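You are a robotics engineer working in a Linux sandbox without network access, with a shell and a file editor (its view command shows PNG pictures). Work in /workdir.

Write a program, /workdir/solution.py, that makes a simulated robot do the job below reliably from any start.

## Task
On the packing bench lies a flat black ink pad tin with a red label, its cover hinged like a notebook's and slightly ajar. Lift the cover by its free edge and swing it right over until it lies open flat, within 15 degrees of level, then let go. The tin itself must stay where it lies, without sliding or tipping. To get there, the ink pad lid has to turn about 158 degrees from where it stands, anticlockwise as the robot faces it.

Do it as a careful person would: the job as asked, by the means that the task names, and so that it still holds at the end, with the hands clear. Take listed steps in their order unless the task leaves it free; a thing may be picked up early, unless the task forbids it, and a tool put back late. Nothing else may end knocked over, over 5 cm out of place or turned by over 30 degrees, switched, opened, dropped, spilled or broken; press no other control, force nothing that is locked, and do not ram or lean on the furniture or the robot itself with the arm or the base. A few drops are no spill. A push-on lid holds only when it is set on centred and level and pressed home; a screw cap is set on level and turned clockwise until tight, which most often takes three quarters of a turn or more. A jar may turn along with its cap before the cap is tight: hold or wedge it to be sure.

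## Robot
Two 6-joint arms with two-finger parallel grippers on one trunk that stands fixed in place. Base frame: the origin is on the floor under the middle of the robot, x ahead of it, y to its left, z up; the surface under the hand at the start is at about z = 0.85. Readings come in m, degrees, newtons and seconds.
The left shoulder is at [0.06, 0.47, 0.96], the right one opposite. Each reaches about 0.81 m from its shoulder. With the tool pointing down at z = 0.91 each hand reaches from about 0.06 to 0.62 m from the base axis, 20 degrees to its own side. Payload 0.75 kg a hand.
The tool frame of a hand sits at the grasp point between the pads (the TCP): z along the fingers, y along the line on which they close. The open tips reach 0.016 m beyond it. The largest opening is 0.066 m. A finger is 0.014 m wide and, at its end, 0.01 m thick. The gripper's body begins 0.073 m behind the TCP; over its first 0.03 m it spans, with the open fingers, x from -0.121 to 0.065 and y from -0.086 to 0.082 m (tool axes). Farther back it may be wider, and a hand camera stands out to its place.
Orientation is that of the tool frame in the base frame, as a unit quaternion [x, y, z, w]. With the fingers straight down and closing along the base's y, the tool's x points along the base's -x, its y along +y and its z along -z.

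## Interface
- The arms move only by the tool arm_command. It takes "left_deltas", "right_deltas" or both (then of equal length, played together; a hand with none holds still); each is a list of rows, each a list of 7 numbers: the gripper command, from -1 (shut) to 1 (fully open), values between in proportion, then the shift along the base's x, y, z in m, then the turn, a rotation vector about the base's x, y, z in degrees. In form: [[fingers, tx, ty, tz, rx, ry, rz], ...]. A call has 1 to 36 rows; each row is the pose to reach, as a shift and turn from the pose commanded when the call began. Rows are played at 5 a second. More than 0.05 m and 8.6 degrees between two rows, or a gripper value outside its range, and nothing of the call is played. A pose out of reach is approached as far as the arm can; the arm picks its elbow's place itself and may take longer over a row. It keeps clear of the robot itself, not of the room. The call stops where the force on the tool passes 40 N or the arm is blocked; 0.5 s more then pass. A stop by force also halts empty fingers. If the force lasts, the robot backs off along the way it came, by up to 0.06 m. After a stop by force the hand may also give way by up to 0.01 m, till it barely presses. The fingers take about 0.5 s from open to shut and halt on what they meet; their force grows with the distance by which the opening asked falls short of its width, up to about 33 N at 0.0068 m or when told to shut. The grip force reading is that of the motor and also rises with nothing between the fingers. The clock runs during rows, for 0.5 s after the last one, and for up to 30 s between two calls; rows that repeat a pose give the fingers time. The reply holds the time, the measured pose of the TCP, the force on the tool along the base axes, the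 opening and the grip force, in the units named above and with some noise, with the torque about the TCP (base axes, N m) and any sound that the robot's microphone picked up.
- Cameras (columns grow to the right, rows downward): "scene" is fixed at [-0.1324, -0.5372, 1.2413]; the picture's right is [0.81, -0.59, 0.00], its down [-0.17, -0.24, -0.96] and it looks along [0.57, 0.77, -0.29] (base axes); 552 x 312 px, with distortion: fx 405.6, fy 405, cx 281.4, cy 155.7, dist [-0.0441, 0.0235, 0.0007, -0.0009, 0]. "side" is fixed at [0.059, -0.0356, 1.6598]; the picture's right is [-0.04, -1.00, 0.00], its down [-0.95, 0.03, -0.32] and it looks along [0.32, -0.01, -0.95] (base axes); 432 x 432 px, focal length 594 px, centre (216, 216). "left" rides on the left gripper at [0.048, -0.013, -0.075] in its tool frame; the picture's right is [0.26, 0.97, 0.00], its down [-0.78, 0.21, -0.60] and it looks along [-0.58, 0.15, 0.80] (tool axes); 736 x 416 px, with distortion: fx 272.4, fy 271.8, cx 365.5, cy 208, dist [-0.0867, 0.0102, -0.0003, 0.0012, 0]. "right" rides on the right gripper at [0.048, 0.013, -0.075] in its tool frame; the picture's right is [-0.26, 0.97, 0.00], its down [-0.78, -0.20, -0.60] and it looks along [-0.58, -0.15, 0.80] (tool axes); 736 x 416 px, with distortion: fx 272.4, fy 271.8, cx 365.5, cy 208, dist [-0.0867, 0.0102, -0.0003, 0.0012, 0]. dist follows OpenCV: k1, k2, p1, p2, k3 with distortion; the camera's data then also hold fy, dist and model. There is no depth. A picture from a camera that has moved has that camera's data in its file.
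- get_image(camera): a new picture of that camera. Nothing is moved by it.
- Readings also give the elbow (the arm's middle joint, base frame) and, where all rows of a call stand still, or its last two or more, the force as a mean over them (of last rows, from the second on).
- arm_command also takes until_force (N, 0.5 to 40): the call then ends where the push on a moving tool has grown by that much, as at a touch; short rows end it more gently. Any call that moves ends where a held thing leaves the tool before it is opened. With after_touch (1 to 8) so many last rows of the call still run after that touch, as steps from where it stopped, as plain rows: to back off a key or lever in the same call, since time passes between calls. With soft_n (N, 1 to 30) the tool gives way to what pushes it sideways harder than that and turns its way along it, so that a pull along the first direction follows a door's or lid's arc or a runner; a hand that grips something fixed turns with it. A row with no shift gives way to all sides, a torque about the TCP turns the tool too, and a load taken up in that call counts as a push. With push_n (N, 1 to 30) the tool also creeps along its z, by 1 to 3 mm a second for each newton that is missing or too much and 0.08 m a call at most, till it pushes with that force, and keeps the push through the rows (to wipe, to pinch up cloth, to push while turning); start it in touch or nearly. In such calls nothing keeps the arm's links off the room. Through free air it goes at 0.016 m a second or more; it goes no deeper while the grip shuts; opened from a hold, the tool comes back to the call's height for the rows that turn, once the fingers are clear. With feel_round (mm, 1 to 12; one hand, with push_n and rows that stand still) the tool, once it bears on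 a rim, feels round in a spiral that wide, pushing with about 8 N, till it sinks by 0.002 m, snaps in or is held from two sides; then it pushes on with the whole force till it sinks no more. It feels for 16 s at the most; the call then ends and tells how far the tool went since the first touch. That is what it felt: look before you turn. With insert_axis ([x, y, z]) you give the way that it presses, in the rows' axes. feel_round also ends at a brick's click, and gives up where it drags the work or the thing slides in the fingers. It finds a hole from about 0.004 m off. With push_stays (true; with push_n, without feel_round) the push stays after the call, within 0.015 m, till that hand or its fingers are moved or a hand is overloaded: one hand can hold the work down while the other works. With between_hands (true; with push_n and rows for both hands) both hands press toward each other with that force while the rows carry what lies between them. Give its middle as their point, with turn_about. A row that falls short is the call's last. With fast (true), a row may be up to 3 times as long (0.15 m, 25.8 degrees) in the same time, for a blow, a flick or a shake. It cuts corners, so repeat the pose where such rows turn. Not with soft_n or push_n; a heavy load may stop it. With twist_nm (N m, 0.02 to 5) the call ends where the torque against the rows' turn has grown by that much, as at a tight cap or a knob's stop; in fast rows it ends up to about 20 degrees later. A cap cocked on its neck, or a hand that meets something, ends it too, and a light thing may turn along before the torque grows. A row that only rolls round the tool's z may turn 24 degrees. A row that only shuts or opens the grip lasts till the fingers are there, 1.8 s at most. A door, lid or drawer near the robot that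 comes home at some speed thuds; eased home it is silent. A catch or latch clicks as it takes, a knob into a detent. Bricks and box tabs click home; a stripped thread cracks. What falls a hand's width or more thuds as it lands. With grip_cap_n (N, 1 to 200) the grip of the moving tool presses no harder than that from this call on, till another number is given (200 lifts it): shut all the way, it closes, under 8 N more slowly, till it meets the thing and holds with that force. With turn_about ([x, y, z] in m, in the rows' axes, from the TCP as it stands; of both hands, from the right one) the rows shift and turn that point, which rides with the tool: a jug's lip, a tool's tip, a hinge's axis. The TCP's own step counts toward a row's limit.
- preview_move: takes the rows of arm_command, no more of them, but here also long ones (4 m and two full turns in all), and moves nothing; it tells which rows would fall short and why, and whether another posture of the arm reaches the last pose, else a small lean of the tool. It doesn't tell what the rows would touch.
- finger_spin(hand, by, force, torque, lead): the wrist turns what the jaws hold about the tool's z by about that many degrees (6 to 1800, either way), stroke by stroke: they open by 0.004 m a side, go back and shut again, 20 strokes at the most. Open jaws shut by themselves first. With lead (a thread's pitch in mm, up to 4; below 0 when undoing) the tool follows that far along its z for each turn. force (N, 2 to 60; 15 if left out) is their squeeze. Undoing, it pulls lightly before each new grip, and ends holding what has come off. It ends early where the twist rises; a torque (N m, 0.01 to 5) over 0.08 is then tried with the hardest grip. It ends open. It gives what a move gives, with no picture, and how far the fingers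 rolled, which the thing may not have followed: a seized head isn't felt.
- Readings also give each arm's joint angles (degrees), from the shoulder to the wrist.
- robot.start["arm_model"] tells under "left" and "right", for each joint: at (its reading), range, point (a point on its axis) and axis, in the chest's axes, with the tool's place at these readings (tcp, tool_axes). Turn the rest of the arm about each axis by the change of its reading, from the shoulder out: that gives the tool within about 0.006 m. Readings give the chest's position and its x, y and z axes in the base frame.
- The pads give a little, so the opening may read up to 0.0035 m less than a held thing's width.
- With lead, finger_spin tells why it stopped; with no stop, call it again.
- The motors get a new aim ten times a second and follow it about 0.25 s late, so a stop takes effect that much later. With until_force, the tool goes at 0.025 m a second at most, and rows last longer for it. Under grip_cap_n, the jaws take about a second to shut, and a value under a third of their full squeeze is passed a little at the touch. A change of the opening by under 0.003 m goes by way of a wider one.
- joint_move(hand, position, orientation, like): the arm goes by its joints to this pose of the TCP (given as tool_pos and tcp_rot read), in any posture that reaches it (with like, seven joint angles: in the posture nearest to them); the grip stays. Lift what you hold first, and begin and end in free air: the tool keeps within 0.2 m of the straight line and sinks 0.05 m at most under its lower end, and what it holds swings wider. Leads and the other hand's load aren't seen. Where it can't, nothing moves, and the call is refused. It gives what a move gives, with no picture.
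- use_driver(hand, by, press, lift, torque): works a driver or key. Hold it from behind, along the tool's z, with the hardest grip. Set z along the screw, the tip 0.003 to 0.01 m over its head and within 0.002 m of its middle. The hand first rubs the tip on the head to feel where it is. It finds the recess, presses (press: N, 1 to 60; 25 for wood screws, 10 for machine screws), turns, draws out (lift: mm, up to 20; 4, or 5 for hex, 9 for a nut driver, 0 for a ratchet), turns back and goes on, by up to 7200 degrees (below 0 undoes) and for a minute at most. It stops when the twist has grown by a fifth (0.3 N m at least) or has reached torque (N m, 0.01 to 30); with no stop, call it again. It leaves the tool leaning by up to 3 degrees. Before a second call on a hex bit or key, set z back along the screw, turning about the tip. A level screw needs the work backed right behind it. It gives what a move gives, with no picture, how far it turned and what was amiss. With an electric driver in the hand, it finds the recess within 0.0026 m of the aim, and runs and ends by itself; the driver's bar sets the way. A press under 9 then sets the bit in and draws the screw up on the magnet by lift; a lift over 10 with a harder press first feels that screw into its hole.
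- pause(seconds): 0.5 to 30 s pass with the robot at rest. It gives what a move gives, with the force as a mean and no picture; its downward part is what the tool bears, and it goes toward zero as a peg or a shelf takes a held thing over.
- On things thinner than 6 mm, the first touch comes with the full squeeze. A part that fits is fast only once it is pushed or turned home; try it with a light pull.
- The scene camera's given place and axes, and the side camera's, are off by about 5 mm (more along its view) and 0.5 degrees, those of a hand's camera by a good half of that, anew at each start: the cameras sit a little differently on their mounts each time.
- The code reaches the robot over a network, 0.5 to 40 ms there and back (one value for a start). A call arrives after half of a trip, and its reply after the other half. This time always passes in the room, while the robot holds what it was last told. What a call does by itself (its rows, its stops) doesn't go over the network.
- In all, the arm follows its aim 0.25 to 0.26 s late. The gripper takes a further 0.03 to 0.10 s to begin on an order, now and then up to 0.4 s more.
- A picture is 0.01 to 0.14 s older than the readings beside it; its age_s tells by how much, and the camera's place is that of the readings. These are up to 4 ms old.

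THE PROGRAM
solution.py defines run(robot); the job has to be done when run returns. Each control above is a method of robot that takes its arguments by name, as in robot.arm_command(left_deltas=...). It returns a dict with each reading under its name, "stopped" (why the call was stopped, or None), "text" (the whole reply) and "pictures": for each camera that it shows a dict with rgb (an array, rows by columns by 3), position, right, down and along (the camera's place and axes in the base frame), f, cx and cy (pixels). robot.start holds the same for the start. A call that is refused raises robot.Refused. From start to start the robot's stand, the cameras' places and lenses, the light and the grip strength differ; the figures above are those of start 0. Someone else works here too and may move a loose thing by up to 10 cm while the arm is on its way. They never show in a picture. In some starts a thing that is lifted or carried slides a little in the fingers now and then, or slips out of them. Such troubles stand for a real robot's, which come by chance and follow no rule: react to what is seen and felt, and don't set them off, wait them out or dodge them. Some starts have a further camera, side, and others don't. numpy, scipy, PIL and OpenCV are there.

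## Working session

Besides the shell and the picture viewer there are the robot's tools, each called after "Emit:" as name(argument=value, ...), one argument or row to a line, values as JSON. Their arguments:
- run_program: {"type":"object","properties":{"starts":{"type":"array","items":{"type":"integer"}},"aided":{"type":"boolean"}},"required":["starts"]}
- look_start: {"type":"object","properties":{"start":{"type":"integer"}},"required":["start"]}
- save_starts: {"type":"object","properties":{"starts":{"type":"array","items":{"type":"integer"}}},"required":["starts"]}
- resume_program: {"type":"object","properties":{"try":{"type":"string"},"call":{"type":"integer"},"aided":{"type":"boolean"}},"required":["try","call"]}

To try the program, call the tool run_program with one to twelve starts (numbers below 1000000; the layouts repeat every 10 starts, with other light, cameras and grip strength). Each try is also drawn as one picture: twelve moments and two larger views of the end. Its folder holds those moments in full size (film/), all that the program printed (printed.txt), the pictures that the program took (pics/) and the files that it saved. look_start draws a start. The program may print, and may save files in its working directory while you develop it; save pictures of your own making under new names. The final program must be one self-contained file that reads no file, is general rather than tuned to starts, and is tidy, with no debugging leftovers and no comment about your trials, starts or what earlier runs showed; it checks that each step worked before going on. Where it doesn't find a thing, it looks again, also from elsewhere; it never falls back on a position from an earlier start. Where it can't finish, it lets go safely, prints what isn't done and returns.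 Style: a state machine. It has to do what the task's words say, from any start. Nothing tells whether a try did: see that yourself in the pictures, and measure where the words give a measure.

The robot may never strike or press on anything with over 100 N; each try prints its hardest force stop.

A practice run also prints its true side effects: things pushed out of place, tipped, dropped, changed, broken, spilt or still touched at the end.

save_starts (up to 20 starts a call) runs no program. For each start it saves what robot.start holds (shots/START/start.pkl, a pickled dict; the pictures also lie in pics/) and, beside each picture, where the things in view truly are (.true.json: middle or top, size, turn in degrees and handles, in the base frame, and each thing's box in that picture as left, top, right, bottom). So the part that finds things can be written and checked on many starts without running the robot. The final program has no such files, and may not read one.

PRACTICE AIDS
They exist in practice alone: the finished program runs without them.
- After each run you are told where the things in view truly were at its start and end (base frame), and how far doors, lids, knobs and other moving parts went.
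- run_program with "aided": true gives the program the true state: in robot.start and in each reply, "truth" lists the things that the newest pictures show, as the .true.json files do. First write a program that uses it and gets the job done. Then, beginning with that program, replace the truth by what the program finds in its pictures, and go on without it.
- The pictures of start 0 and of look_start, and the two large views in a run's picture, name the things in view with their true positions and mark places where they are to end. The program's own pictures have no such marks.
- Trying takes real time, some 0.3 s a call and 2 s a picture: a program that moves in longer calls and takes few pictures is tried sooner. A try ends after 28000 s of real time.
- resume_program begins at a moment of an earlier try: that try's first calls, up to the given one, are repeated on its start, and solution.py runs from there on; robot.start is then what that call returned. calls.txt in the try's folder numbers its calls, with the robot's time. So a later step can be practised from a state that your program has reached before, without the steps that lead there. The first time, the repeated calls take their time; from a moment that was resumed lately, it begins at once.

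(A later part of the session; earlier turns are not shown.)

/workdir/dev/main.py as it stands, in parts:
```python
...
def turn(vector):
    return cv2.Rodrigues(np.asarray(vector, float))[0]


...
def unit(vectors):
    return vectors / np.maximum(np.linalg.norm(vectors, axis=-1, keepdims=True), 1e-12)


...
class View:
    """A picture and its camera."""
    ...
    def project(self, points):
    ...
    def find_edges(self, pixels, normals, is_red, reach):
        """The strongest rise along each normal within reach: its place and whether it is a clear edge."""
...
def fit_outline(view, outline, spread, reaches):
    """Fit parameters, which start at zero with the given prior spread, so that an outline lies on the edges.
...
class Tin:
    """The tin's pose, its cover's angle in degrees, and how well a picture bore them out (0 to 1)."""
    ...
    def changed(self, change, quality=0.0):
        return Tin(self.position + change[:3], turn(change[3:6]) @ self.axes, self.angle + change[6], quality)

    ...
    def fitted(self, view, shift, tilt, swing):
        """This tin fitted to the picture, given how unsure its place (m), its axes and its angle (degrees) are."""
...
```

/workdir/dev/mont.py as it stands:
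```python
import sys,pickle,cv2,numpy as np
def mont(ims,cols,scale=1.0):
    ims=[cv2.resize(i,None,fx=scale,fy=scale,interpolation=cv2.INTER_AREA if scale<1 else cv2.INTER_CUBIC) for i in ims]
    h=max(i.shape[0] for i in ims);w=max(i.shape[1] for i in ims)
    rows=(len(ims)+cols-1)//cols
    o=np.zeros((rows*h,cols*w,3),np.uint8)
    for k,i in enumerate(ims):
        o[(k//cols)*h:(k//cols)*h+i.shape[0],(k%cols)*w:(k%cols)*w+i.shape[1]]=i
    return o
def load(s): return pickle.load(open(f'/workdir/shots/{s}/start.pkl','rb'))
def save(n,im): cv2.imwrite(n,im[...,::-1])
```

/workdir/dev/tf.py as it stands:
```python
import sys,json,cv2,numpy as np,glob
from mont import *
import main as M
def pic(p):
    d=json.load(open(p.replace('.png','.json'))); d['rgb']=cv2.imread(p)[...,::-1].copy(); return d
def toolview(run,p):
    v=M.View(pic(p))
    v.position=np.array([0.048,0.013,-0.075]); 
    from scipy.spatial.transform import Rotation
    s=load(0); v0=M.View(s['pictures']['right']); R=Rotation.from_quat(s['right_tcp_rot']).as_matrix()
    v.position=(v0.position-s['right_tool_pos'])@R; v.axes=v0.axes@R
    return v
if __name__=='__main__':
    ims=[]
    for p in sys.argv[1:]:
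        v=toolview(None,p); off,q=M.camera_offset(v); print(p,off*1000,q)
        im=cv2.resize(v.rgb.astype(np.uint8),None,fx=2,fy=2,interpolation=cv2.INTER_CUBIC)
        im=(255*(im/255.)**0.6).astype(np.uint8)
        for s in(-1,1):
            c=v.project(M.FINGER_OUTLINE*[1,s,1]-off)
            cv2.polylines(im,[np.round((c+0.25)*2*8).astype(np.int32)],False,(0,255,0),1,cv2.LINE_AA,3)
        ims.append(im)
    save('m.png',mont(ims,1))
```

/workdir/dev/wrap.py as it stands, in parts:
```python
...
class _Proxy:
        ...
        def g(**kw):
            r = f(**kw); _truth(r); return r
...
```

View /workdir/dev/m.png

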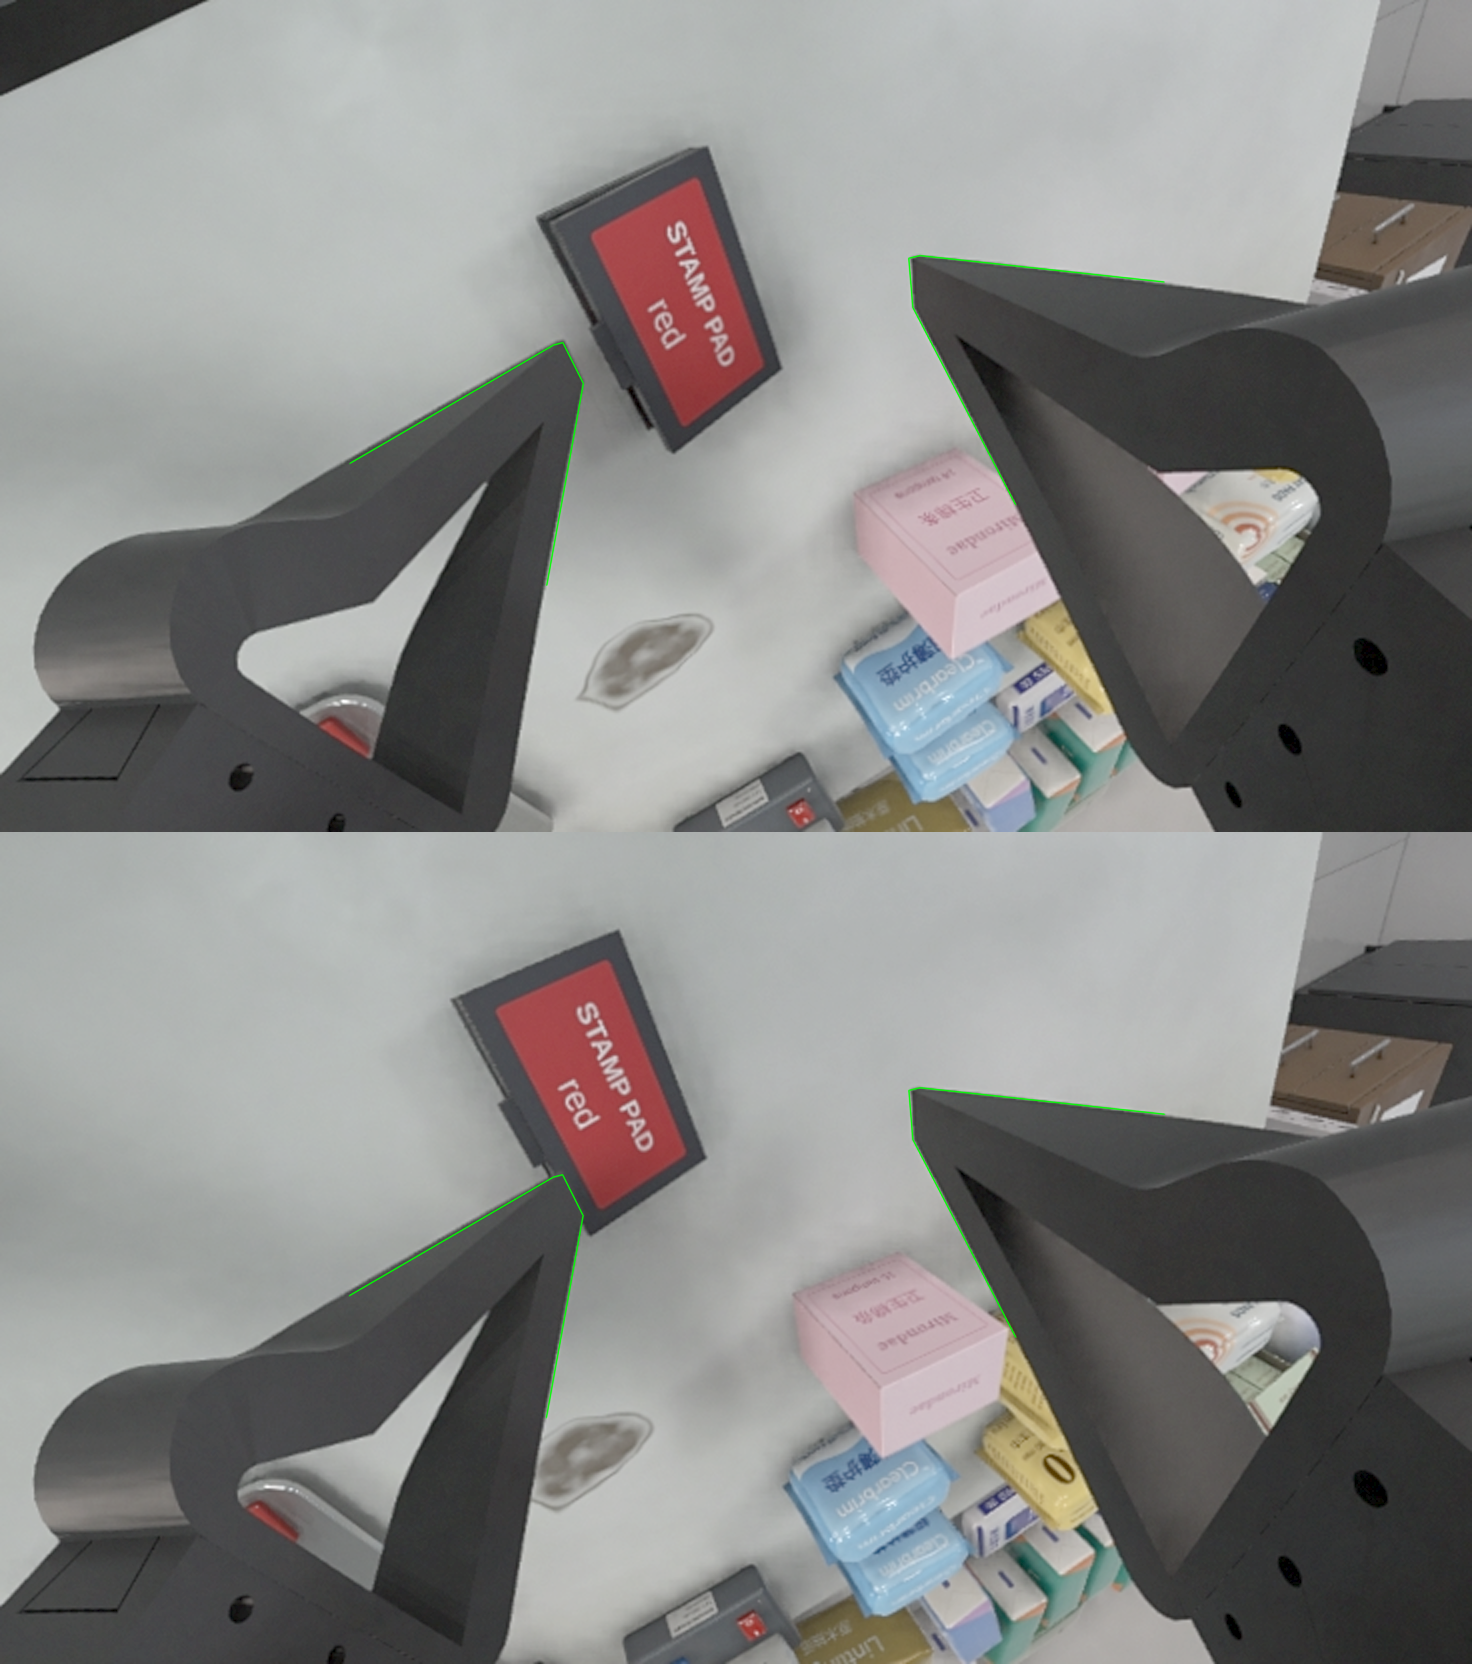

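```bash
cd /workdir/dev; cat > tf2.py <<'E'
from tf import *
import copy
def fit(view,rot):
    points, along = [], []
    for side in (-1, 1):
        corners = M.FINGER_OUTLINE * [1, side, 1]
        for first, count, low, high in ((0, 16, 0.3, 0.95), (2, 10, 0.2, 0.8), (3, 16, 0.05, 0.7)):
            edge = corners[first + 1] - corners[first]
            points.append(corners[first] + np.linspace(low, high, count)[:, None] * edge)
            along.append(np.tile(side * M.unit(edge), (count, 1)))
    points, along = np.vstack(points), np.vstack(along)
    def place(p,pts=points):
        return view.project((pts - p[:3]-view.position)@M.turn(p[3:6])+view.position)
    def outline(p):
        tangent = M.unit(place(p,points+1e-4*along) - place(p))
        return place, np.c_[-tangent[:, 1], tangent[:, 0]], np.zeros(len(points), bool)
    p,q=M.fit_outline(view, outline, np.array([0.005]*3+[np.radians(rot)]*3), (28, 20, 12, 6, 3, 2))
    pl,n,r=outline(p); t,c=view.find_edges(pl(p),n,r,3); res=((pl(p)-t)*n).sum(1)
    seg=np.split(res,[16,26,42,58,68])
    tipc=view.axes@(((M.FINGERTIP-p[:3]-view.position)@M.turn(p[3:6])))
    return p,q,[np.median(s) for s in seg],tipc
np.set_printoptions(precision=2,suppress=True,linewidth=200)
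for d in sorted(glob.glob('../runs/00[67]_*')):
    p=sorted(glob.glob(d+'/pics/*right.png'))[1]
    v=toolview(None,p)
    for rot in (1e-4,0.4,1.5):
        pp,q,res,tipc=fit(v,rot); print(d[-8:],rot,pp[:3]*1000,np.degrees(pp[3:]),'q%.2f'%q,np.array(res),tipc*1000)
E
python tf2.py
```

```text
6_start2 0.0001 [-4.54  1.53  0.84] [-0. -0.  0.] q1.00 [ 0.14  0.49 -0.05 -0.68 -0.18  0.04] [-34.47 -10.03 104.56]
6_start2 0.4 [-4.59  1.58  0.92] [-0.11 -0.07  0.18] q1.00 [-0.02  0.12 -0.09 -0.07  0.05 -0.09] [-34.56  -9.93 104.47]
6_start2 1.5 [-4.51  1.56  0.97] [-0.13 -0.13  0.18] q1.00 [-0.03  0.1  -0.08 -0.05  0.07 -0.09] [-34.57  -9.94 104.45]
6_start3 0.0001 [-4.45  1.01 -3.98] [-0. -0.  0.] q1.00 [-0.01  0.16 -0.13 -0.09  0.11 -0.08] [-33.94 -12.95 108.39]
6_start3 0.4 [-4.31  0.99 -3.92] [-0.03 -0.11  0.02] q1.00 [-0.04  0.13 -0.11 -0.05  0.15 -0.09] [-33.96 -12.96 108.38]
6_start3 1.5 [-4.16  0.93 -3.85] [-0.05 -0.22  0.  ] q1.00 [-0.06  0.12 -0.1  -0.04  0.16 -0.11] [-33.97 -12.98 108.35]
6_start4 0.0001 [-5.03  2.91 -1.64] [-0. -0.  0.] q1.00 [ 0.21  0.62 -0.03 -0.28 -0.14  0.  ] [-35.93 -11.61 106.48]
6_start4 0.4 [-4.97  2.78 -1.46] [-0.17 -0.1   0.09] q1.00 [-0.09  0.15 -0.14 -0.04  0.05 -0.06] [-36.   -11.45 106.28]
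6_start4 1.5 [-4.8   2.5  -1.46] [-0.31 -0.2   0.02] q1.00 [-0.05  0.11 -0.13 -0.03  0.1  -0.07] [-36.01 -11.47 106.22]
7_start0 0.0001 [-2.54  3.3  -1.19] [ 0. -0. -0.] q1.00 [-0.27 -0.01 -0.11  0.12  0.26 -0.06] [-35.67  -9.33 107.62]
7_start0 0.4 [-2.52  3.25 -1.17] [ 0.04 -0.   -0.09] q1.00 [-0.05  0.1  -0.16 -0.04  0.11 -0.07] [-35.65  -9.39 107.59]
7_start0 1.5 [-2.5   3.2  -1.18] [ 0.02 -0.01 -0.1 ] q1.00 [-0.04  0.11 -0.16 -0.05  0.11 -0.07] [-35.64  -9.39 107.58]
7_start1 0.0001 [-2.19  0.2  -4.41] [ 0.  0. -0.] q1.00 [-0.14  0.02 -0.07  0.05  0.2  -0.1 ] [-32.58 -11.62 109.92]
7_start1 0.4 [-2.21  0.26 -4.39] [ 0.06  0.01 -0.02] q1.00 [-0.05  0.08 -0.1  -0.04  0.12 -0.09] [-32.57 -11.65 109.92]
7_start1 1.5 [-2.24  0.4  -4.36] [0.13 0.02 0.01] q1.00 [-0.06  0.09 -0.1  -0.04  0.09 -0.1 ] [-32.57 -11.64 109.94]
_start10 0.0001 [-2.36  0.11 -5.13] [-0.  0.  0.] q1.00 [ 0.1   0.16 -0.11 -0.27  0.04 -0.1 ] [-32.54 -12.2  110.38]
_start10 0.4 [-2.43  0.28 -5.12] [0.02 0.01 0.11] q1.00 [-0.01  0.07 -0.09 -0.06  0.15 -0.09] [-32.56 -12.15 110.41]
_start10 1.5 [-2.48  0.55 -5.07] [0.14 0.03 0.19] q1.00 [-0.04  0.09 -0.09 -0.03  0.13 -0.1 ] [-32.57 -12.14 110.46]
_start11 0.0001 [-1.84 -0.18 -5.87] [-0. -0.  0.] q1.00 [ 0.07  0.21 -0.13 -0.28  0.01 -0.06] [-32.12 -12.29 111.24]
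_start11 0.4 [-1.85 -0.12 -5.87] [-0.03 -0.02  0.09] q1.00 [-0.04  0.09 -0.11 -0.06  0.1  -0.11] [-32.16 -12.25 111.25]
_start11 1.5 [-1.83 -0.04 -5.83] [-0.   -0.04  0.12] q1.00 [-0.05  0.09 -0.12 -0.05  0.1  -0.09] [-32.16 -12.25 111.26]
_start12 0.0001 [-1.74 -0.44 -4.21] [ 0. -0. -0.] q1.00 [-0.44  0.17 -0.09  0.07  0.24 -0.08] [-31.85 -11.28 109.92]
_start12 0.4 [-1.79 -0.49 -4.33] [ 0.07  0.04 -0.12] q1.00 [-0.06  0.46 -0.15 -0.02  0.11 -0.09] [-31.81 -11.44 109.98]
_start12 1.5 [-1.85 -0.5  -4.38] [ 0.07  0.09 -0.13] q1.00 [-0.05  0.48 -0.16 -0.04  0.1  -0.09] [-31.8  -11.43 109.99]
_start13 0.0001 [-0.31  1.37 -0.77] [ 0. -0. -0.] q1.00 [-0.11  0.07 -0.09 -0.01  0.13 -0.06] [-33.24  -7.74 108.27]
_start13 0.4 [-0.26  1.28 -0.76] [-0.03 -0.03 -0.04] q1.00 [-0.06  0.09 -0.09 -0.03  0.11 -0.07] [-33.23  -7.76 108.25]
_start13 1.5 [-0.19  1.1  -0.78] [-0.11 -0.06 -0.09] q1.00 [-0.04  0.09 -0.08 -0.04  0.13 -0.08] [-33.23  -7.77 108.21]
_start14 0.0001 [-8.3  -1.67  2.05] [-0. -0.  0.] q1.00 [ 0.05  0.32 -0.14 -0.33 -0.04 -0.06] [-32.35 -12.87 100.92]
_start14 0.4 [-8.12 -1.65  2.18] [-0.05 -0.17  0.08] q1.00 [-0.06  0.16 -0.09 -0.08  0.09 -0.08] [-32.39 -12.84 100.88]
_start14 1.5 [-7.95 -1.67  2.27] [-0.07 -0.3   0.08] q1.00 [-0.06  0.15 -0.13 -0.03  0.11 -0.09] [-32.41 -12.88 100.85]
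7_start5 0.0001 [-0.04 -2.81 -8.72] [-0. -0.  0.] q0.88 [ 0.53 -1.5   0.   -0.24  0.05 -0.1 ] [-29.12 -13.14 114.15]
7_start5 0.4 [-0.06 -2.48 -8.38] [ 0.01 -0.05  0.24] q0.88 [ 0.04 -1.87  0.02 -0.09  0.13 -0.13] [-29.2  -12.89 113.98]
7_start5 1.5 [-0.03 -1.86 -8.25] [ 0.28 -0.1   0.4 ] q0.88 [ 0.   -1.82 -0.01 -0.03  0.09 -0.08] [-29.21 -12.91 114.11]
7_start6 0.0001 [-5.28  3.36  0.43] [-0. -0.  0.] q1.00 [ 0.15  0.48 -0.07 -0.29 -0.04 -0.12] [-36.43 -10.47 104.74]
7_start6 0.4 [-5.19  3.27  0.55] [-0.12 -0.1   0.08] q1.00 [-0.06  0.16 -0.1  -0.07  0.11 -0.13] [-36.48 -10.38 104.63]
7_start6 1.5 [-5.01  3.04  0.57] [-0.24 -0.22  0.02] q1.00 [-0.06  0.14 -0.11 -0.06  0.15 -0.13] [-36.49 -10.4  104.57]
7_start7 0.0001 [-5.51  0.27  0.13] [ 0. -0. -0.] q1.00 [-0.34  0.02 -0.08  0.2   0.63 -0.01] [-33.51 -11.45 104.37]
7_start7 0.4 [-5.4   0.28  0.34] [ 0.12 -0.09 -0.12] q1.00 [-0.05  0.2  -0.18 -0.05  0.24 -0.08] [-33.45 -11.55 104.25]
7_start7 1.5 [-5.32  0.46  0.44] [ 0.21 -0.17 -0.08] q1.00 [-0.06  0.23 -0.19 -0.06  0.2  -0.08] [-33.46 -11.57 104.27]
7_start8 0.0001 [-3.15  1.14 -5.42] [-0. -0.  0.] q1.00 [ 0.11  0.38 -0.12 -0.45 -0.08 -0.04] [-33.73 -12.77 110.31]
7_start8 0.4 [-3.14  1.21 -5.33] [-0.06 -0.07  0.15] q1.00 [-0.03  0.13 -0.12 -0.04  0.1  -0.1 ] [-33.79 -12.7  110.27]
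7_start8 1.5 [-3.04  1.27 -5.26] [-0.04 -0.15  0.17] q1.00 [-0.04  0.12 -0.13  0.    0.11 -0.1 ] [-33.8  -12.72 110.26]
7_start9 0.0001 [-2.73 -1.05 -1.65] [ 0. -0. -0.] q0.80 [-1.54 -0.86  0.05 -0.01  0.56 -0.1 ] [-31.51 -10.64 107.2 ]
7_start9 0.4 [-2.81 -1.11 -2.03] [ 0.24  0.03 -0.36] q1.00 [-0.09  0.13 -0.11 -0.    0.31 -0.09] [-31.43 -11.24 107.44]
7_start9 1.5 [-2.85 -1.01 -2.03] [ 0.3   0.06 -0.35] q1.00 [-0.05  0.17 -0.12 -0.04  0.24 -0.1 ] [-31.42 -11.25 107.46]
```

```bash
cd /workdir; for d in runs/007_*; do echo $d; grep -E "TRK" $d/dev.txt | tail -4 | cut -c1-200; done; tail -12 runs/007_start8/dev.txt;  tail -12 runs/007_start12/dev.txt
```

```text
runs/007_start0
TRK 160.0->161.9 q0.97 d1.1 P [362.2 -61.9 860.2] skew [ 0.2 -3.6  5.6] rn [  0.3 -64.2   0.3] {'lid': 165.0, 'tin': ([0.36, -0.098, 0.857], 0.0, 0)}
TRK 168.0->169.7 q1.00 d1.8 P [362.4 -62.6 861.8] skew [ 0.2 -3.7  5.5] rn [ -0.7 -63.3  -0.3] {'lid': 171.5, 'tin': ([0.36, -0.098, 0.857], 0.0, 0)}
TRK 173.0->172.5 q1.00 d0.4 P [362.4 -62.8 862.1] skew [ 0.2 -3.8  5.5] rn [  0.7 -62.3  -0.4] {'lid': 174.1, 'tin': ([0.36, -0.098, 0.857], 0.0, 0)}
TRK 172.5->172.1 q0.94 d4.4 P [361.2 -58.6 862.4] skew [ 0.1 -3.3  5.4] rn [   2.8   28.7 -107.9] {'lid': 175.0, 'tin': ([0.36, -0.098, 0.857], 0.0, 0)}
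runs/007_start1
TRK 160.0->158.9 q0.93 d1.1 P [357.   42.7 848.9] skew [ 3.4  4.8 -3.1] rn [ -0.6 -62.9   1.3] {'lid': 160.5, 'tin': ([0.361, 0.003, 0.857], 0.0, 0)}
TRK 168.0->170.9 q0.94 d0.7 P [356.8  42.1 848.5] skew [ 3.5  5.  -3.2] rn [  0.3 -62.9  -1. ] {'lid': 172.8, 'tin': ([0.361, 0.003, 0.857], 0.0, 0)}
TRK 173.0->174.9 q0.94 d0.6 P [356.8  42.5 848.9] skew [ 3.5  5.1 -3.2] rn [  0.2 -62.   -1.3] {'lid': 175.0, 'tin': ([0.361, 0.003, 0.858], 0.0, 1)}
TRK 174.9->175.3 q1.00 d2.0 P [358.6  42.  849.8] skew [ 3.5  4.5 -3.2] rn [  -0.6   29.4 -106.5] {'lid': 175.0, 'tin': ([0.361, 0.003, 0.857], 0.0, 0)}
runs/007_start10
TRK 160.0->160.5 q0.93 d0.6 P [362.6 -62.7 861.4] skew [ 0.1 -3.7  5.4] rn [ -0.  -63.6   0.9] {'lid': 162.6, 'tin': ([0.36, -0.098, 0.857], 0.0, 0)}
TRK 168.0->167.5 q0.93 d1.9 P [362.7 -62.9 859.5] skew [ 0.1 -3.1  5.7] rn [ -0.3 -63.7  -0.8] {'lid': 170.9, 'tin': ([0.36, -0.098, 0.857], 0.0, 0)}
TRK 173.0->175.4 q0.91 d1.0 P [362.8 -62.5 858.6] skew [ 0.2 -2.9  5.8] rn [ -0.4 -61.6  -2.2] {'lid': 175.0, 'tin': ([0.36, -0.097, 0.859], 0.0, 4)}
TRK 175.4->172.9 q0.98 d5.2 P [361.5 -59.3 862.5] skew [-0.2 -3.2  5.4] rn [   5.4   30.3 -104.5] {'lid': 175.0, 'tin': ([0.36, -0.098, 0.857], 0.0, 0)}
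runs/007_start11
TRK 160.0->161.0 q0.92 d0.3 P [357.9  42.7 849.7] skew [ 4.3  4.3 -2.7] rn [ -0.6 -62.7   1.3] {'lid': 162.1, 'tin': ([0.36, 0.003, 0.857], 0.0, 0)}
TRK 168.0->167.6 q0.91 d2.3 P [357.7  42.9 847.5] skew [ 4.1  5.  -2.5] rn [ -0.5 -62.1  -0.4] {'lid': 170.2, 'tin': ([0.36, 0.003, 0.857], 0.0, 0)}
TRK 173.0->174.3 q0.96 d0.4 P [357.4  43.1 847.6] skew [ 4.2  5.1 -2.6] rn [  0.3 -63.   -1.4] {'lid': 175.0, 'tin': ([0.36, 0.004, 0.858], 0.0, 2)}
TRK 174.3->173.9 q0.88 d1.3 P [358.   41.9 847.8] skew [ 3.5  4.6 -2.6] rn [   1.1   25.8 -107.1] {'lid': 175.0, 'tin': ([0.36, 0.003, 0.857], 0.0, 0)}
runs/007_start12
TRK 160.0->161.3 q0.93 d1.2 P [366.8 -14.1 853.3] skew [ 1.8  3.6 -3.7] rn [  0.7 -62.4   0.1] {'lid': 162.4, 'tin': ([0.36, -0.047, 0.857], 0.0, 0)}
TRK 168.0->170.7 q0.95 d0.6 P [366.6 -14.2 852.8] skew [ 1.9  3.7 -3.7] rn [  0.1 -62.3  -1.3] {'lid': 172.4, 'tin': ([0.36, -0.047, 0.857], 0.0, 0)}
TRK 173.0->174.0 q0.95 d0.7 P [366.8 -14.6 853.3] skew [ 1.9  3.9 -3.8] rn [ -0.6 -62.7  -1.9] {'lid': 174.9, 'tin': ([0.36, -0.047, 0.857], 0.0, 0)}
TRK 174.0->176.3 q1.00 d1.7 P [365.1 -14.6 853.8] skew [ 1.5  3.1 -3.8] rn [   3.    33.  -105.9] {'lid': 175.0, 'tin': ([0.36, -0.047, 0.857], 0.0, 0)}
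runs/007_start13
TRK 160.0->161.3 q0.99 d0.4 P [362.9 -63.2 856.9] skew [ 0.5 -1.  -0.8] rn [ -0.6 -63.2   0.5] {'lid': 162.6, 'tin': ([0.361, -0.098, 0.857], 0.0, 0)}
TRK 168.0->170.6 q1.00 d1.2 P [362.7 -63.8 857.9] skew [ 0.6 -1.1 -0.9] rn [  0.7 -63.1  -0.9] {'lid': 170.9, 'tin': ([0.361, -0.098, 0.857], 0.0, 0)}
TRK 173.0->173.8 q1.00 d0.6 P [362.7 -64.  858.5] skew [ 0.6 -1.3 -1. ] rn [ -0.5 -62.3  -0.6] {'lid': 174.0, 'tin': ([0.361, -0.098, 0.857], 0.0, 0)}
TRK 173.8->174.1 q1.00 d2.3 P [362.4 -61.8 858.2] skew [ 0.9 -0.9 -0.9] rn [   2.6   31.  -110. ] {'lid': 174.2, 'tin': ([0.361, -0.098, 0.857], 0.0, 0)}
runs/007_start14
TRK 140.0->140.2 q0.88 d1.3 P [365.4  34.6 861.6] skew [-2.2 -2.9 -0.9] rn [ -1.  -64.7   3.2] {'lid': 138.4, 'tin': ([0.36, 0.003, 0.857], 0.0, 0)}
TRK 160.0->161.3 q0.97 d0.6 P [365.7  35.1 861.8] skew [-2.2 -3.2 -0.9] rn [  0.3 -61.8  -0.6] {'lid': 159.3, 'tin': ([0.36, 0.003, 0.857], 0.0, 0)}
TRK 168.0->172.6 q1.00 d2.1 P [364.4  34.7 863.4] skew [-2.  -3.2 -0.9] rn [  2.7 -62.   -0.8] {'lid': 170.6, 'tin': ([0.36, 0.003, 0.857], 0.0, 0)}
TRK 172.6->172.3 q0.85 d6.7 P [362.6  31.2 857.9] skew [-3.  -2.7 -0.7] rn [   5.7   20.7 -113.3] {'lid': 170.6, 'tin': ([0.36, 0.003, 0.857], 0.0, 0)}
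runs/007_start5
TRK 160.0->162.0 q0.94 d1.4 P [364.2 -17.8 864.2] skew [-1.6 -5.4  0.2] rn [ -0.6 -62.9   1.6] {'lid': 160.3, 'tin': ([0.36, -0.047, 0.857], 0.0, 0)}
TRK 168.0->168.6 q0.98 d0.2 P [364.2 -17.8 864.4] skew [-1.6 -5.6  0.2] rn [ -0.9 -62.6   0.5] {'lid': 167.0, 'tin': ([0.36, -0.047, 0.857], 0.0, 0)}
TRK 173.0->173.6 q0.94 d0.1 P [364.2 -17.7 864.4] skew [-1.6 -5.5  0.3] rn [  0.2 -62.8   0.1] {'lid': 172.1, 'tin': ([0.36, -0.047, 0.857], 0.0, 0)}
TRK 173.6->173.7 q0.99 d2.4 P [363.7 -16.3 862.6] skew [-1.  -4.8  0.2] rn [   0.8   30.7 -109.5] {'lid': 172.6, 'tin': ([0.36, -0.047, 0.857], 0.0, 0)}
runs/007_start6
TRK 160.0->162.0 q1.00 d0.7 P [361.5 -59.7 858. ] skew [ 1.  -1.1  2.9] rn [ -0.1 -63.6   1.2] {'lid': 162.7, 'tin': ([0.36, -0.097, 0.857], 0.0, 0)}
TRK 168.0->169.6 q1.00 d0.4 P [361.6 -59.7 858.3] skew [ 1.  -1.2  2.9] rn [ -0.9 -61.7   0.2] {'lid': 170.3, 'tin': ([0.36, -0.097, 0.857], 0.0, 0)}
TRK 173.0->171.6 q1.00 d0.4 P [361.6 -60.1 858.1] skew [ 1.  -1.2  2.9] rn [  0.6 -62.8  -0.2] {'lid': 172.3, 'tin': ([0.36, -0.097, 0.857], 0.0, 0)}
TRK 171.6->171.7 q0.90 d2.2 P [359.9 -60.  856.7] skew [ 0.1 -0.8  3.1] rn [   2.9   22.2 -109.6] {'lid': 172.9, 'tin': ([0.36, -0.097, 0.857], 0.0, 0)}
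runs/007_start7
TRK 160.0->160.2 q0.97 d0.6 P [361.1  38.7 853.7] skew [ 2.1  2.3 -2.8] rn [  0.8 -64.    1.1] {'lid': 160.9, 'tin': ([0.361, 0.002, 0.857], 1.0, 0)}
TRK 168.0->170.8 q0.99 d0.3 P [361.3  38.6 853.9] skew [ 2.2  2.4 -2.9] rn [ -1.4 -61.3  -0.4] {'lid': 171.7, 'tin': ([0.361, 0.002, 0.857], 1.0, 0)}
TRK 173.0->171.5 q1.00 d0.3 P [361.2  38.4 854.1] skew [ 2.1  2.2 -2.9] rn [ -0.3 -63.1  -0.6] {'lid': 172.0, 'tin': ([0.361, 0.002, 0.857], 1.0, 0)}
TRK 171.5->172.7 q0.99 d1.4 P [362.3  38.8 853.6] skew [ 1.6  2.7 -2.7] rn [   0.2   25.5 -107.8] {'lid': 172.2, 'tin': ([0.361, 0.002, 0.857], 1.0, 0)}
runs/007_start8
TRK 160.0->161.2 q0.93 d1.0 P [359.3  -9.1 856.4] skew [ 1.5 -1.   1.1] rn [  0.2 -62.1   0.7] {'lid': 163.6, 'tin': ([0.361, -0.046, 0.857], 1.0, 0)}
TRK 168.0->170.2 q0.96 d0.6 P [359.6  -9.3 855.9] skew [ 1.6 -0.7  1.2] rn [ -0.9 -62.   -1. ] {'lid': 172.6, 'tin': ([0.361, -0.046, 0.857], 1.0, 0)}
TRK 173.0->174.3 q0.96 d0.6 P [359.6  -9.4 856.5] skew [ 1.6 -0.6  1.2] rn [ -0.6 -61.8  -1.4] {'lid': 175.0, 'tin': ([0.361, -0.046, 0.858], 1.0, 1)}
TRK 174.3->174.2 q0.96 d0.3 P [359.8  -9.6 856.6] skew [ 0.6 -0.8  1.1] rn [  -0.6   27.5 -107.6] {'lid': 175.0, 'tin': ([0.361, -0.046, 0.857], 1.0, 0)}
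runs/007_start9
   mv [ 0.  57.6 25.4] err [0.1 0.3 0.1] sag [-0.1 -0.2 -1.  -0.3  0.7  0.2] lead [ 0.2  0.9 -0.4 -0.1 -0.1  0.1]
   mv [ 0.  59.6 19.2] err [-0.3 -0.7 -0.8] sag [-0.1 -0.1 -1.2 -0.5  0.8  0.3] lead [ 0.2  0.9 -0.4 -0.1 -0.   0.1]
TRK 160.0->161.2 q0.93 d1.0 P [359.3  -9.1 856.4] skew [ 1.5 -1.   1.1] rn [  0.2 -62.1   0.7] {'lid': 163.6, 'tin': ([0.361, -0.046, 0.857], 1.0, 0)}
   mv [ 0.  61.2 11.6] err [-0.6 -0.4 -0.5] sag [-0.1 -0.2 -1.2 -0.3  0.7  0.3] lead [ 0.2  0.9 -0.4 -0.  -0.1 -0.1]
TRK 168.0->170.2 q0.96 d0.6 P [359.6  -9.3 855.9] skew [ 1.6 -0.7  1.2] rn [ -0.9 -62.   -1. ] {'lid': 172.6, 'tin': ([0.361, -0.046, 0.857], 1.0, 0)}
   mv [ 0.  61.5  8.9] err [-0.6 -0.4 -0.8] sag [-0.1 -0.2 -1.2 -0.4  0.6  0.2] lead [ 0.2  0.9  0.2  0.  -0.1 -0.1]
TRK 173.0->174.3 q0.96 d0.6 P [359.6  -9.4 856.5] skew [ 1.6 -0.6  1.2] rn [ -0.6 -61.8  -1.4] {'lid': 175.0, 'tin': ([0.361, -0.046, 0.858], 1.0, 1)}
   mv [-0.6 59.4 27.5] err [ 1.6  0.3 -5.7] sag [-0.1 -0.8 -0.8  0.   0.6 -0.2] lead [-0.2 -0.9 -0.2  0.1  0.1 -0.1]
   mv [  0. -40. 100.] err [-0.4  1.8  4.4] sag [-0.1 -0.7 -0.7  0.   0.5 -0.4] lead [-0.2 -0.8  0.4  0.1  0.  -0.1]
TRK 174.3->174.2 q0.96 d0.3 P [359.8  -9.6 856.6] skew [ 0.6 -0.8  1.1] rn [  -0.6   27.5 -107.6] {'lid': 175.0, 'tin': ([0.361, -0.046, 0.857], 1.0, 0)}
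Done: the cover lies open, 6 degrees from level.
mount [-3.2  1.3 -5.5] 1.0 cpu 5.575093912000001
   mv [ 0.  57.6 25.4] err [-0.8 -0.8  0.4] sag [-0.1  0.1 -1.7 -0.7  1.   0.4] lead [ 0.2  0.9 -0.4  0.1 -0.1 -0.1]
   mv [ 0.  59.6 19.2] err [ 1.  -0.2 -0.5] sag [-0.1  0.  -1.6 -0.7  0.9  0.3] lead [ 0.2  0.9 -0.4 -0.1 -0.1  0. ]
TRK 160.0->161.3 q0.93 d1.2 P [366.8 -14.1 853.3] skew [ 1.8  3.6 -3.7] rn [  0.7 -62.4   0.1] {'lid': 162.4, 'tin': ([0.36, -0.047, 0.857], 0.0, 0)}
   mv [ 0.  61.2 11.6] err [-0.1 -0.  -0.9] sag [-0.  -0.1 -1.4 -0.8  0.7  0.7] lead [ 0.2  0.9 -0.4 -0.1 -0.1  0.1]
TRK 168.0->170.7 q0.95 d0.6 P [366.6 -14.2 852.8] skew [ 1.9  3.7 -3.7] rn [  0.1 -62.3  -1.3] {'lid': 172.4, 'tin': ([0.36, -0.047, 0.857], 0.0, 0)}
   mv [ 0.  61.5  9.5] err [-0.4  0.3 -0.5] sag [-0.1 -0.1 -1.4 -0.8  0.8  0.7] lead [ 0.2  0.9  0.3 -0.  -0.1 -0.1]
TRK 173.0->174.0 q0.95 d0.7 P [366.8 -14.6 853.3] skew [ 1.9  3.9 -3.8] rn [ -0.6 -62.7  -1.9] {'lid': 174.9, 'tin': ([0.36, -0.047, 0.857], 0.0, 0)}
   mv [-0.6 60.1 28.4] err [ 1.4 -1.4 -7.1] sag [ 0.1 -0.6 -1.4 -0.8  0.9  0.6] lead [-0.1 -0.9 -0.4 -0.1  0.1  0.1]
   mv [  0. -40. 100.] err [1.4 0.1 4. ] sag [ 0.1 -0.6 -1.3 -0.7  0.8  0.4] lead [-0.1 -0.8  0.4  0.1 -0.1 -0.1]
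TRK 174.0->176.3 q1.00 d1.7 P [365.1 -14.6 853.8] skew [ 1.5  3.1 -3.8] rn [   3.    33.  -105.9] {'lid': 175.0, 'tin': ([0.36, -0.047, 0.857], 0.0, 0)}
Done: the cover lies open, 4 degrees from level.
mount [-2.  -0.5 -4.3] 1.0 cpu 4.692140965
```

```bash
cd /workdir/dev; cat > ta.py <<'E'
import sys,pickle,glob,cv2,numpy as np
from mont import *
import main as M
np.set_printoptions(precision=1,suppress=True,linewidth=200)
def view(e,run):
    import json
    d=json.load(open(run+'/pics/000_right.json'))
    d['rgb']=e['rgb']; v=M.View(d); v.position=e['pos']; v.axes=e['axes']; v.hidden=e['hidden']; return v
def draw(v,t,sc=2,gam=0.5):
    im=cv2.resize(v.rgb.astype(np.uint8),None,fx=sc,fy=sc,interpolation=cv2.INTER_CUBIC); im=(255*(im/255.)**gam).astype(np.uint8)
    p,oc,n,r=t.outline(v); px=v.project(t.place(p,oc)); tg,cl=v.find_edges(px,n,r,3)
    res=((px-tg)*n).sum(1)
    for a,c,e in zip(px,cl,res):
        cv2.circle(im,tuple(np.round((a+0.5)*sc-0.5).astype(int)),2,(0,255,0) if c and abs(e)<0.5 else ((255,255,0) if c and abs(e)<1 else (0,0,255)),-1)
    return im,px
def refit(e,run,args=(0.003,0.7,4.0)):
    v=view(e,run); g=M.Tin(e['tin'][0],e['tin'][1],e['tin'][2])
    return v,g.fitted(v,*args)
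if __name__=='__main__':
    ims=[]
    for a in sys.argv[1:]:
        run,k=a.split(':'); run='../runs/'+run
        e=pickle.load(open(run+'/log.pkl','rb'))[int(k)]
        v,t=refit(e,run); print(a,e['tin'][2],t.angle,t.quality,e['truth'])
        im,px=draw(v,t); ims.append(im[:620,200:1300])
    save('m.png',mont(ims,2,0.85))
E
python ta.py 007_start10:-3 007_start14:-2 007_start0:-4 007_start0:-1
```

```text
007_start10:-3 167.5304395889701 167.26523877672506 0.9375 {'lid': 170.9, 'tin': ([0.36, -0.098, 0.857], 0.0, 0)}
007_start14:-2 172.6192241794317 172.9562130071463 1.0 {'lid': 170.6, 'tin': ([0.36, 0.003, 0.857], 0.0, 0)}
007_start0:-4 161.85173176112883 162.03647522251615 0.9746835443037974 {'lid': 165.0, 'tin': ([0.36, -0.098, 0.857], 0.0, 0)}
007_start0:-1 172.05814284509762 171.93485961647133 0.9102564102564102 {'lid': 175.0, 'tin': ([0.36, -0.098, 0.857], 0.0, 0)}
```

View /workdir/dev/m.png

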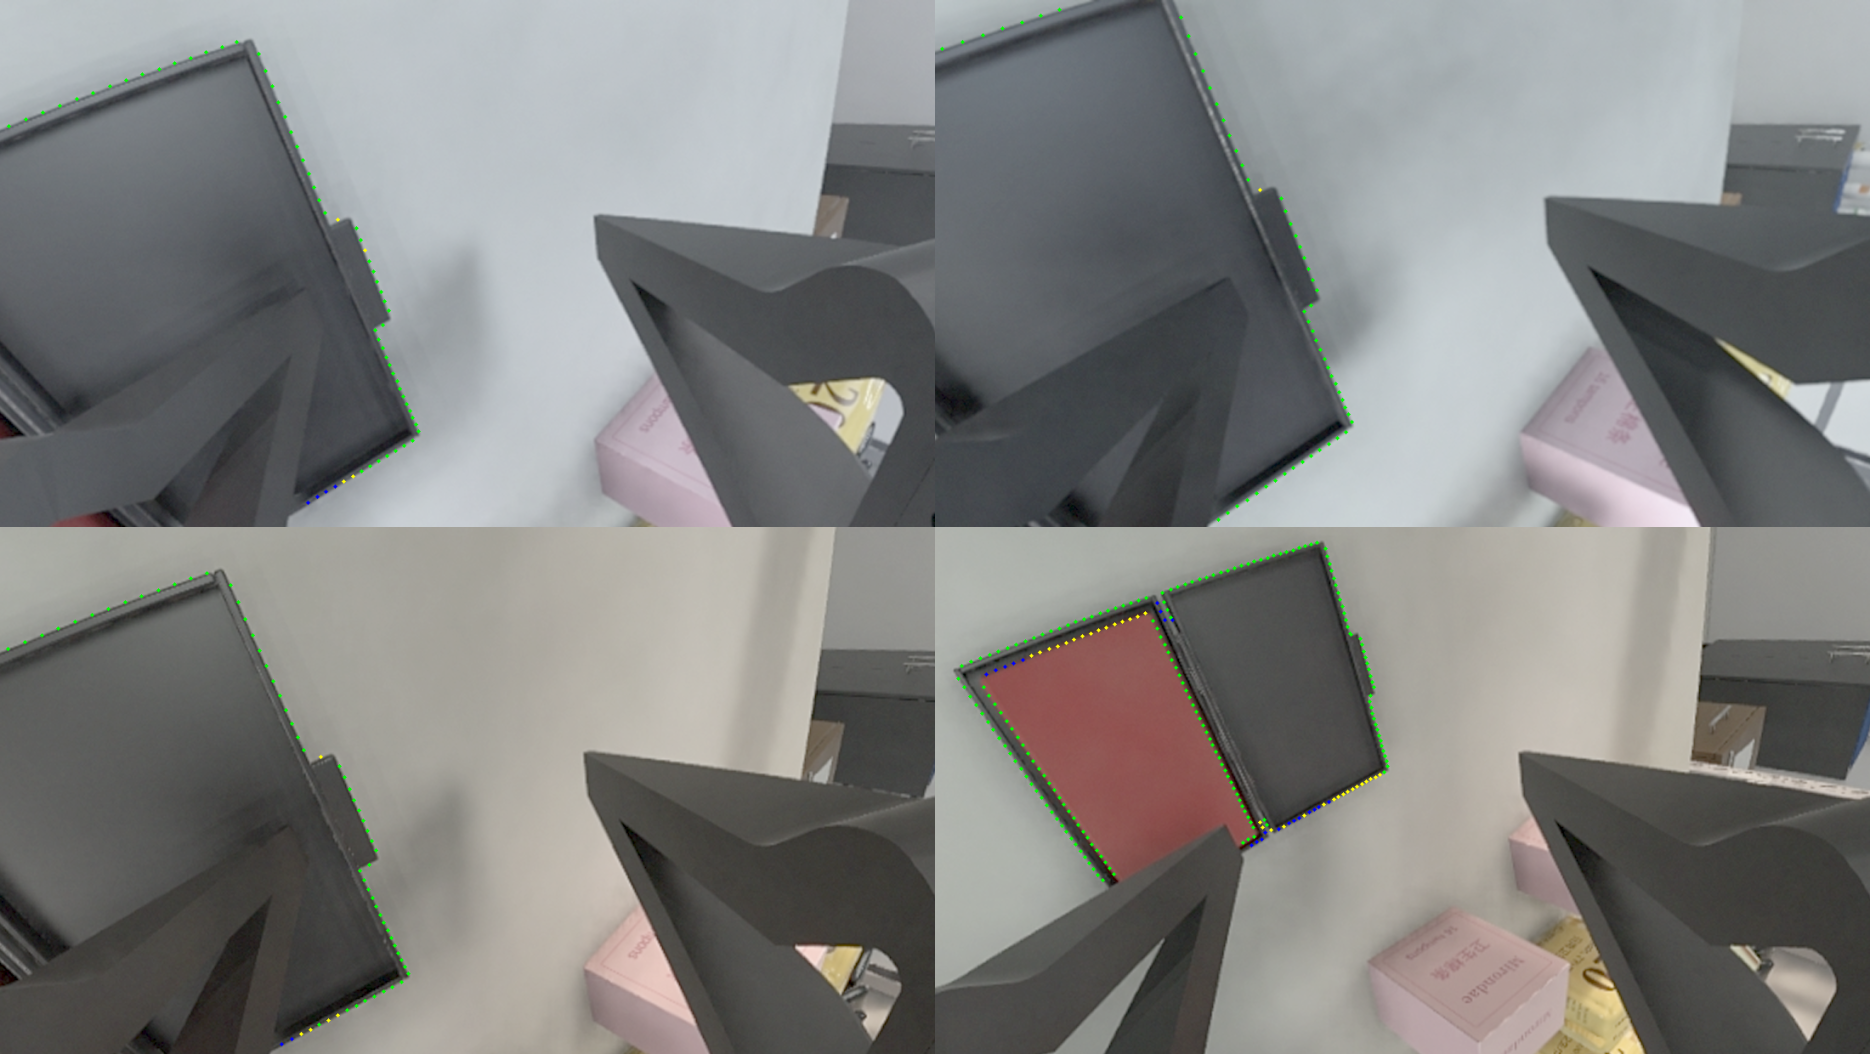

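```bash
cd /workdir/dev; python - <<'E'
from mont import *
for s in range(12):
    st=load(s)
    for c in ('right','scene','side'):
        p=st['pictures'][c]; print(s,c,p['rgb'].shape,p['f'],p.get('fy'),p['cx'],p['cy'],p.get('dist'), np.round(p['position'],3) if c!='right' else '')
E
cat > tb.py <<'E'
from ta import *
from scipy.optimize import least_squares
from scipy.sparse import lil_matrix
def bundle(run,free):
    L=pickle.load(open(run+'/log.pkl','rb'))
    vs=[view(e,run) for e in L]; ts=[M.Tin(e['tin'][0],e['tin'][1],e['tin'][2]) for e in L]
    ts=[t.fitted(v,0.003,2,3) for t,v in zip(ts,vs)]
    f0,c0,d0=vs[0].focal.copy(),vs[0].centre.copy(),vs[0].dist.copy()
    n=len(L); x=np.zeros(5+7*n); 
    def setcam(v,x): v.focal=f0*(1+x[0]*free); v.centre=c0+100*x[1:3]*free; v.dist=d0+np.array([x[3]*free,x[4]*free*0,0,0,0])
    for it in range(3):
        obs=[]
        for k in range(n):
            setcam(vs[k],x); t=ts[k].changed(x[5+7*k:12+7*k]); p,oc,nn,r=t.outline(vs[k]); tg,cl=vs[k].find_edges(vs[k].project(t.place(p,oc)),nn,r,3)
            obs.append((p[cl],oc[cl],nn[cl],tg[cl]))
        def res(x):
            out=[]
            for k in range(n):
                setcam(vs[k],x); t=ts[k].changed(x[5+7*k:12+7*k]); p,oc,nn,tg=obs[k]
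                out.append(((vs[k].project(t.place(p,oc))-tg)*nn).sum(1)); out.append([(t.angle-L[k]['truth']['lid'])*3])
            return np.concatenate(out)
        m=sum(len(o[0])+1 for o in obs); S=lil_matrix((m,len(x))); i=0
        for k,o in enumerate(obs):
            S[i:i+len(o[0])+1,:5]=1; S[i:i+len(o[0])+1,5+7*k:12+7*k]=1; i+=len(o[0])+1
        r=least_squares(res,x,jac_sparsity=S,loss='cauchy',f_scale=0.4,x_scale=np.r_[[0.01]*5,[0.001]*3*0,np.tile([.001]*3+[.01]*3+[1],n)],max_nfev=25); x=r.x
    return x[:5],np.median(np.abs(r.fun)),r.cost
np.set_printoptions(precision=4)
if __name__=='__main__':
  for run in sys.argv[1:]:
    for free in(0,1): print(run,free,*bundle('../runs/'+run,free))
E
timeout 500 python tb.py 007_start0 007_start10 007_start14 006_start4
```

```text
0 right (416, 736, 3) 272.4 271.8 365.5 208.0 [-0.0867  0.0102 -0.0003  0.0012  0.    ] 
0 scene (312, 552, 3) 405.6 405.0 281.4 155.7 [-0.0441  0.0235  0.0007 -0.0009  0.    ] [-0.132 -0.537  1.241]
0 side (432, 432, 3) 593.5 None 216.0 216.0 None [ 0.059 -0.036  1.66 ]
1 right (416, 736, 3) 272.4 271.8 365.5 208.0 [-0.0867  0.0102 -0.0003  0.0012  0.    ] 
1 scene (312, 552, 3) 405.6 405.0 281.4 155.7 [-0.0441  0.0235  0.0007 -0.0009  0.    ] [0.881 0.025 1.146]
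1 side (432, 432, 3) 593.5 None 216.0 216.0 None [0.055 0.137 1.652]
2 right (416, 736, 3) 272.4 271.8 365.5 208.0 [-0.0867  0.0102 -0.0003  0.0012  0.    ] 
2 scene (312, 552, 3) 405.6 405.0 281.4 155.7 [-0.0441  0.0235  0.0007 -0.0009  0.    ] [0.858 0.132 1.165]
2 side (432, 432, 3) 593.5 None 216.0 216.0 None [0.103 0.092 1.663]
3 right (416, 736, 3) 272.4 271.8 365.5 208.0 [-0.0867  0.0102 -0.0003  0.0012  0.    ] 
3 scene (312, 552, 3) 405.6 405.0 281.4 155.7 [-0.0441  0.0235  0.0007 -0.0009  0.    ] [0.678 0.335 1.29 ]
3 side (432, 432, 3) 593.5 None 216.0 216.0 None [ 0.458 -0.139  1.636]
4 right (416, 736, 3) 272.4 271.8 365.5 208.0 [-0.0867  0.0102 -0.0003  0.0012  0.    ] 
4 scene (312, 552, 3) 405.6 405.0 281.4 155.7 [-0.0441  0.0235  0.0007 -0.0009  0.    ] [0.853 0.034 1.227]
4 side (432, 432, 3) 593.5 None 216.0 216.0 None [ 0.622 -0.051  1.948]
5 right (416, 736, 3) 272.4 271.8 365.5 208.0 [-0.0867  0.0102 -0.0003  0.0012  0.    ] 
5 scene (312, 552, 3) 405.6 405.0 281.4 155.7 [-0.0441  0.0235  0.0007 -0.0009  0.    ] [-0.183 -0.461  1.233]
5 side (432, 432, 3) 593.5 None 216.0 216.0 None [ 0.344 -0.059  1.671]
6 right (416, 736, 3) 272.4 271.8 365.5 208.0 [-0.0867  0.0102 -0.0003  0.0012  0.    ] 
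6 scene (312, 552, 3) 405.6 405.0 281.4 155.7 [-0.0441  0.0235  0.0007 -0.0009  0.    ] [-0.181 -0.62   1.203]
6 side (432, 432, 3) 494.8 None 216.0 216.0 None [ 0.165 -0.161  1.708]
7 right (416, 736, 3) 272.4 271.8 365.5 208.0 [-0.0867  0.0102 -0.0003  0.0012  0.    ] 
7 scene (312, 552, 3) 405.6 405.0 281.4 155.7 [-0.0441  0.0235  0.0007 -0.0009  0.    ] [0.86  0.141 1.157]
7 side (432, 432, 3) 593.5 None 216.0 216.0 None [ 0.032 -0.084  1.637]
8 right (416, 736, 3) 272.4 271.8 365.5 208.0 [-0.0867  0.0102 -0.0003  0.0012  0.    ] 
8 scene (312, 552, 3) 405.6 405.0 281.4 155.7 [-0.0441  0.0235  0.0007 -0.0009  0.    ] [ 0.748 -0.308  1.295]
8 side (432, 432, 3) 593.5 None 216.0 216.0 None [0.085 0.015 1.664]
9 right (416, 736, 3) 272.4 271.8 365.5 208.0 [-0.0867  0.0102 -0.0003  0.0012  0.    ] 
9 scene (312, 552, 3) 405.6 405.0 281.4 155.7 [-0.0441  0.0235  0.0007 -0.0009  0.    ] [ 0.803 -0.348  1.135]
9 side (432, 432, 3) 593.5 None 216.0 216.0 None [0.065 0.097 1.649]
10 right (416, 736, 3) 272.4 271.8 365.5 208.0 [-0.0867  0.0102 -0.0003  0.0012  0.    ] 
10 scene (312, 552, 3) 405.6 405.0 281.4 155.7 [-0.0441  0.0235  0.0007 -0.0009  0.    ] [ 0.847 -0.134  1.264]
10 side (432, 432, 3) 593.5 None 216.0 216.0 None [ 0.108 -0.078  1.674]
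11 right (416, 736, 3) 272.4 271.8 365.5 208.0 [-0.0867  0.0102 -0.0003  0.0012  0.    ] 
11 scene (312, 552, 3) 405.6 405.0 281.4 155.7 [-0.0441  0.0235  0.0007 -0.0009  0.    ] [ 0.874 -0.008  1.141]
11 side (432, 432, 3) 593.5 None 216.0 216.0 None [0.074 0.004 1.66 ]
007_start0 0 [-0.  0.  0.  0.  0.] 0.10793509722906529 73.23908877490163
007_start0 1 [-0.0003 -0.      0.0005  0.0002  0.    ] 0.10865117005586634 72.9009015868665
007_start10 0 [0. 0. 0. 0. 0.] 0.12337617108802314 73.92120831691336
007_start10 1 [ 0.0002 -0.0003  0.0006 -0.0003  0.    ] 0.11961803980631941 75.13885599610578
007_start14 0 [0. 0. 0. 0. 0.] 0.11345684741053452 84.43395877550451
007_start14 1 [-0.0002  0.0001  0.0003  0.0002  0.    ] 0.1129976937638375 84.82967460016984
006_start4 0 [0. 0. 0. 0. 0.] 0.10094233630409077 54.22432647926917
006_start4 1 [-0.0001 -0.0003  0.0002  0.      0.    ] 0.1001524051163533 54.3529959613613
```

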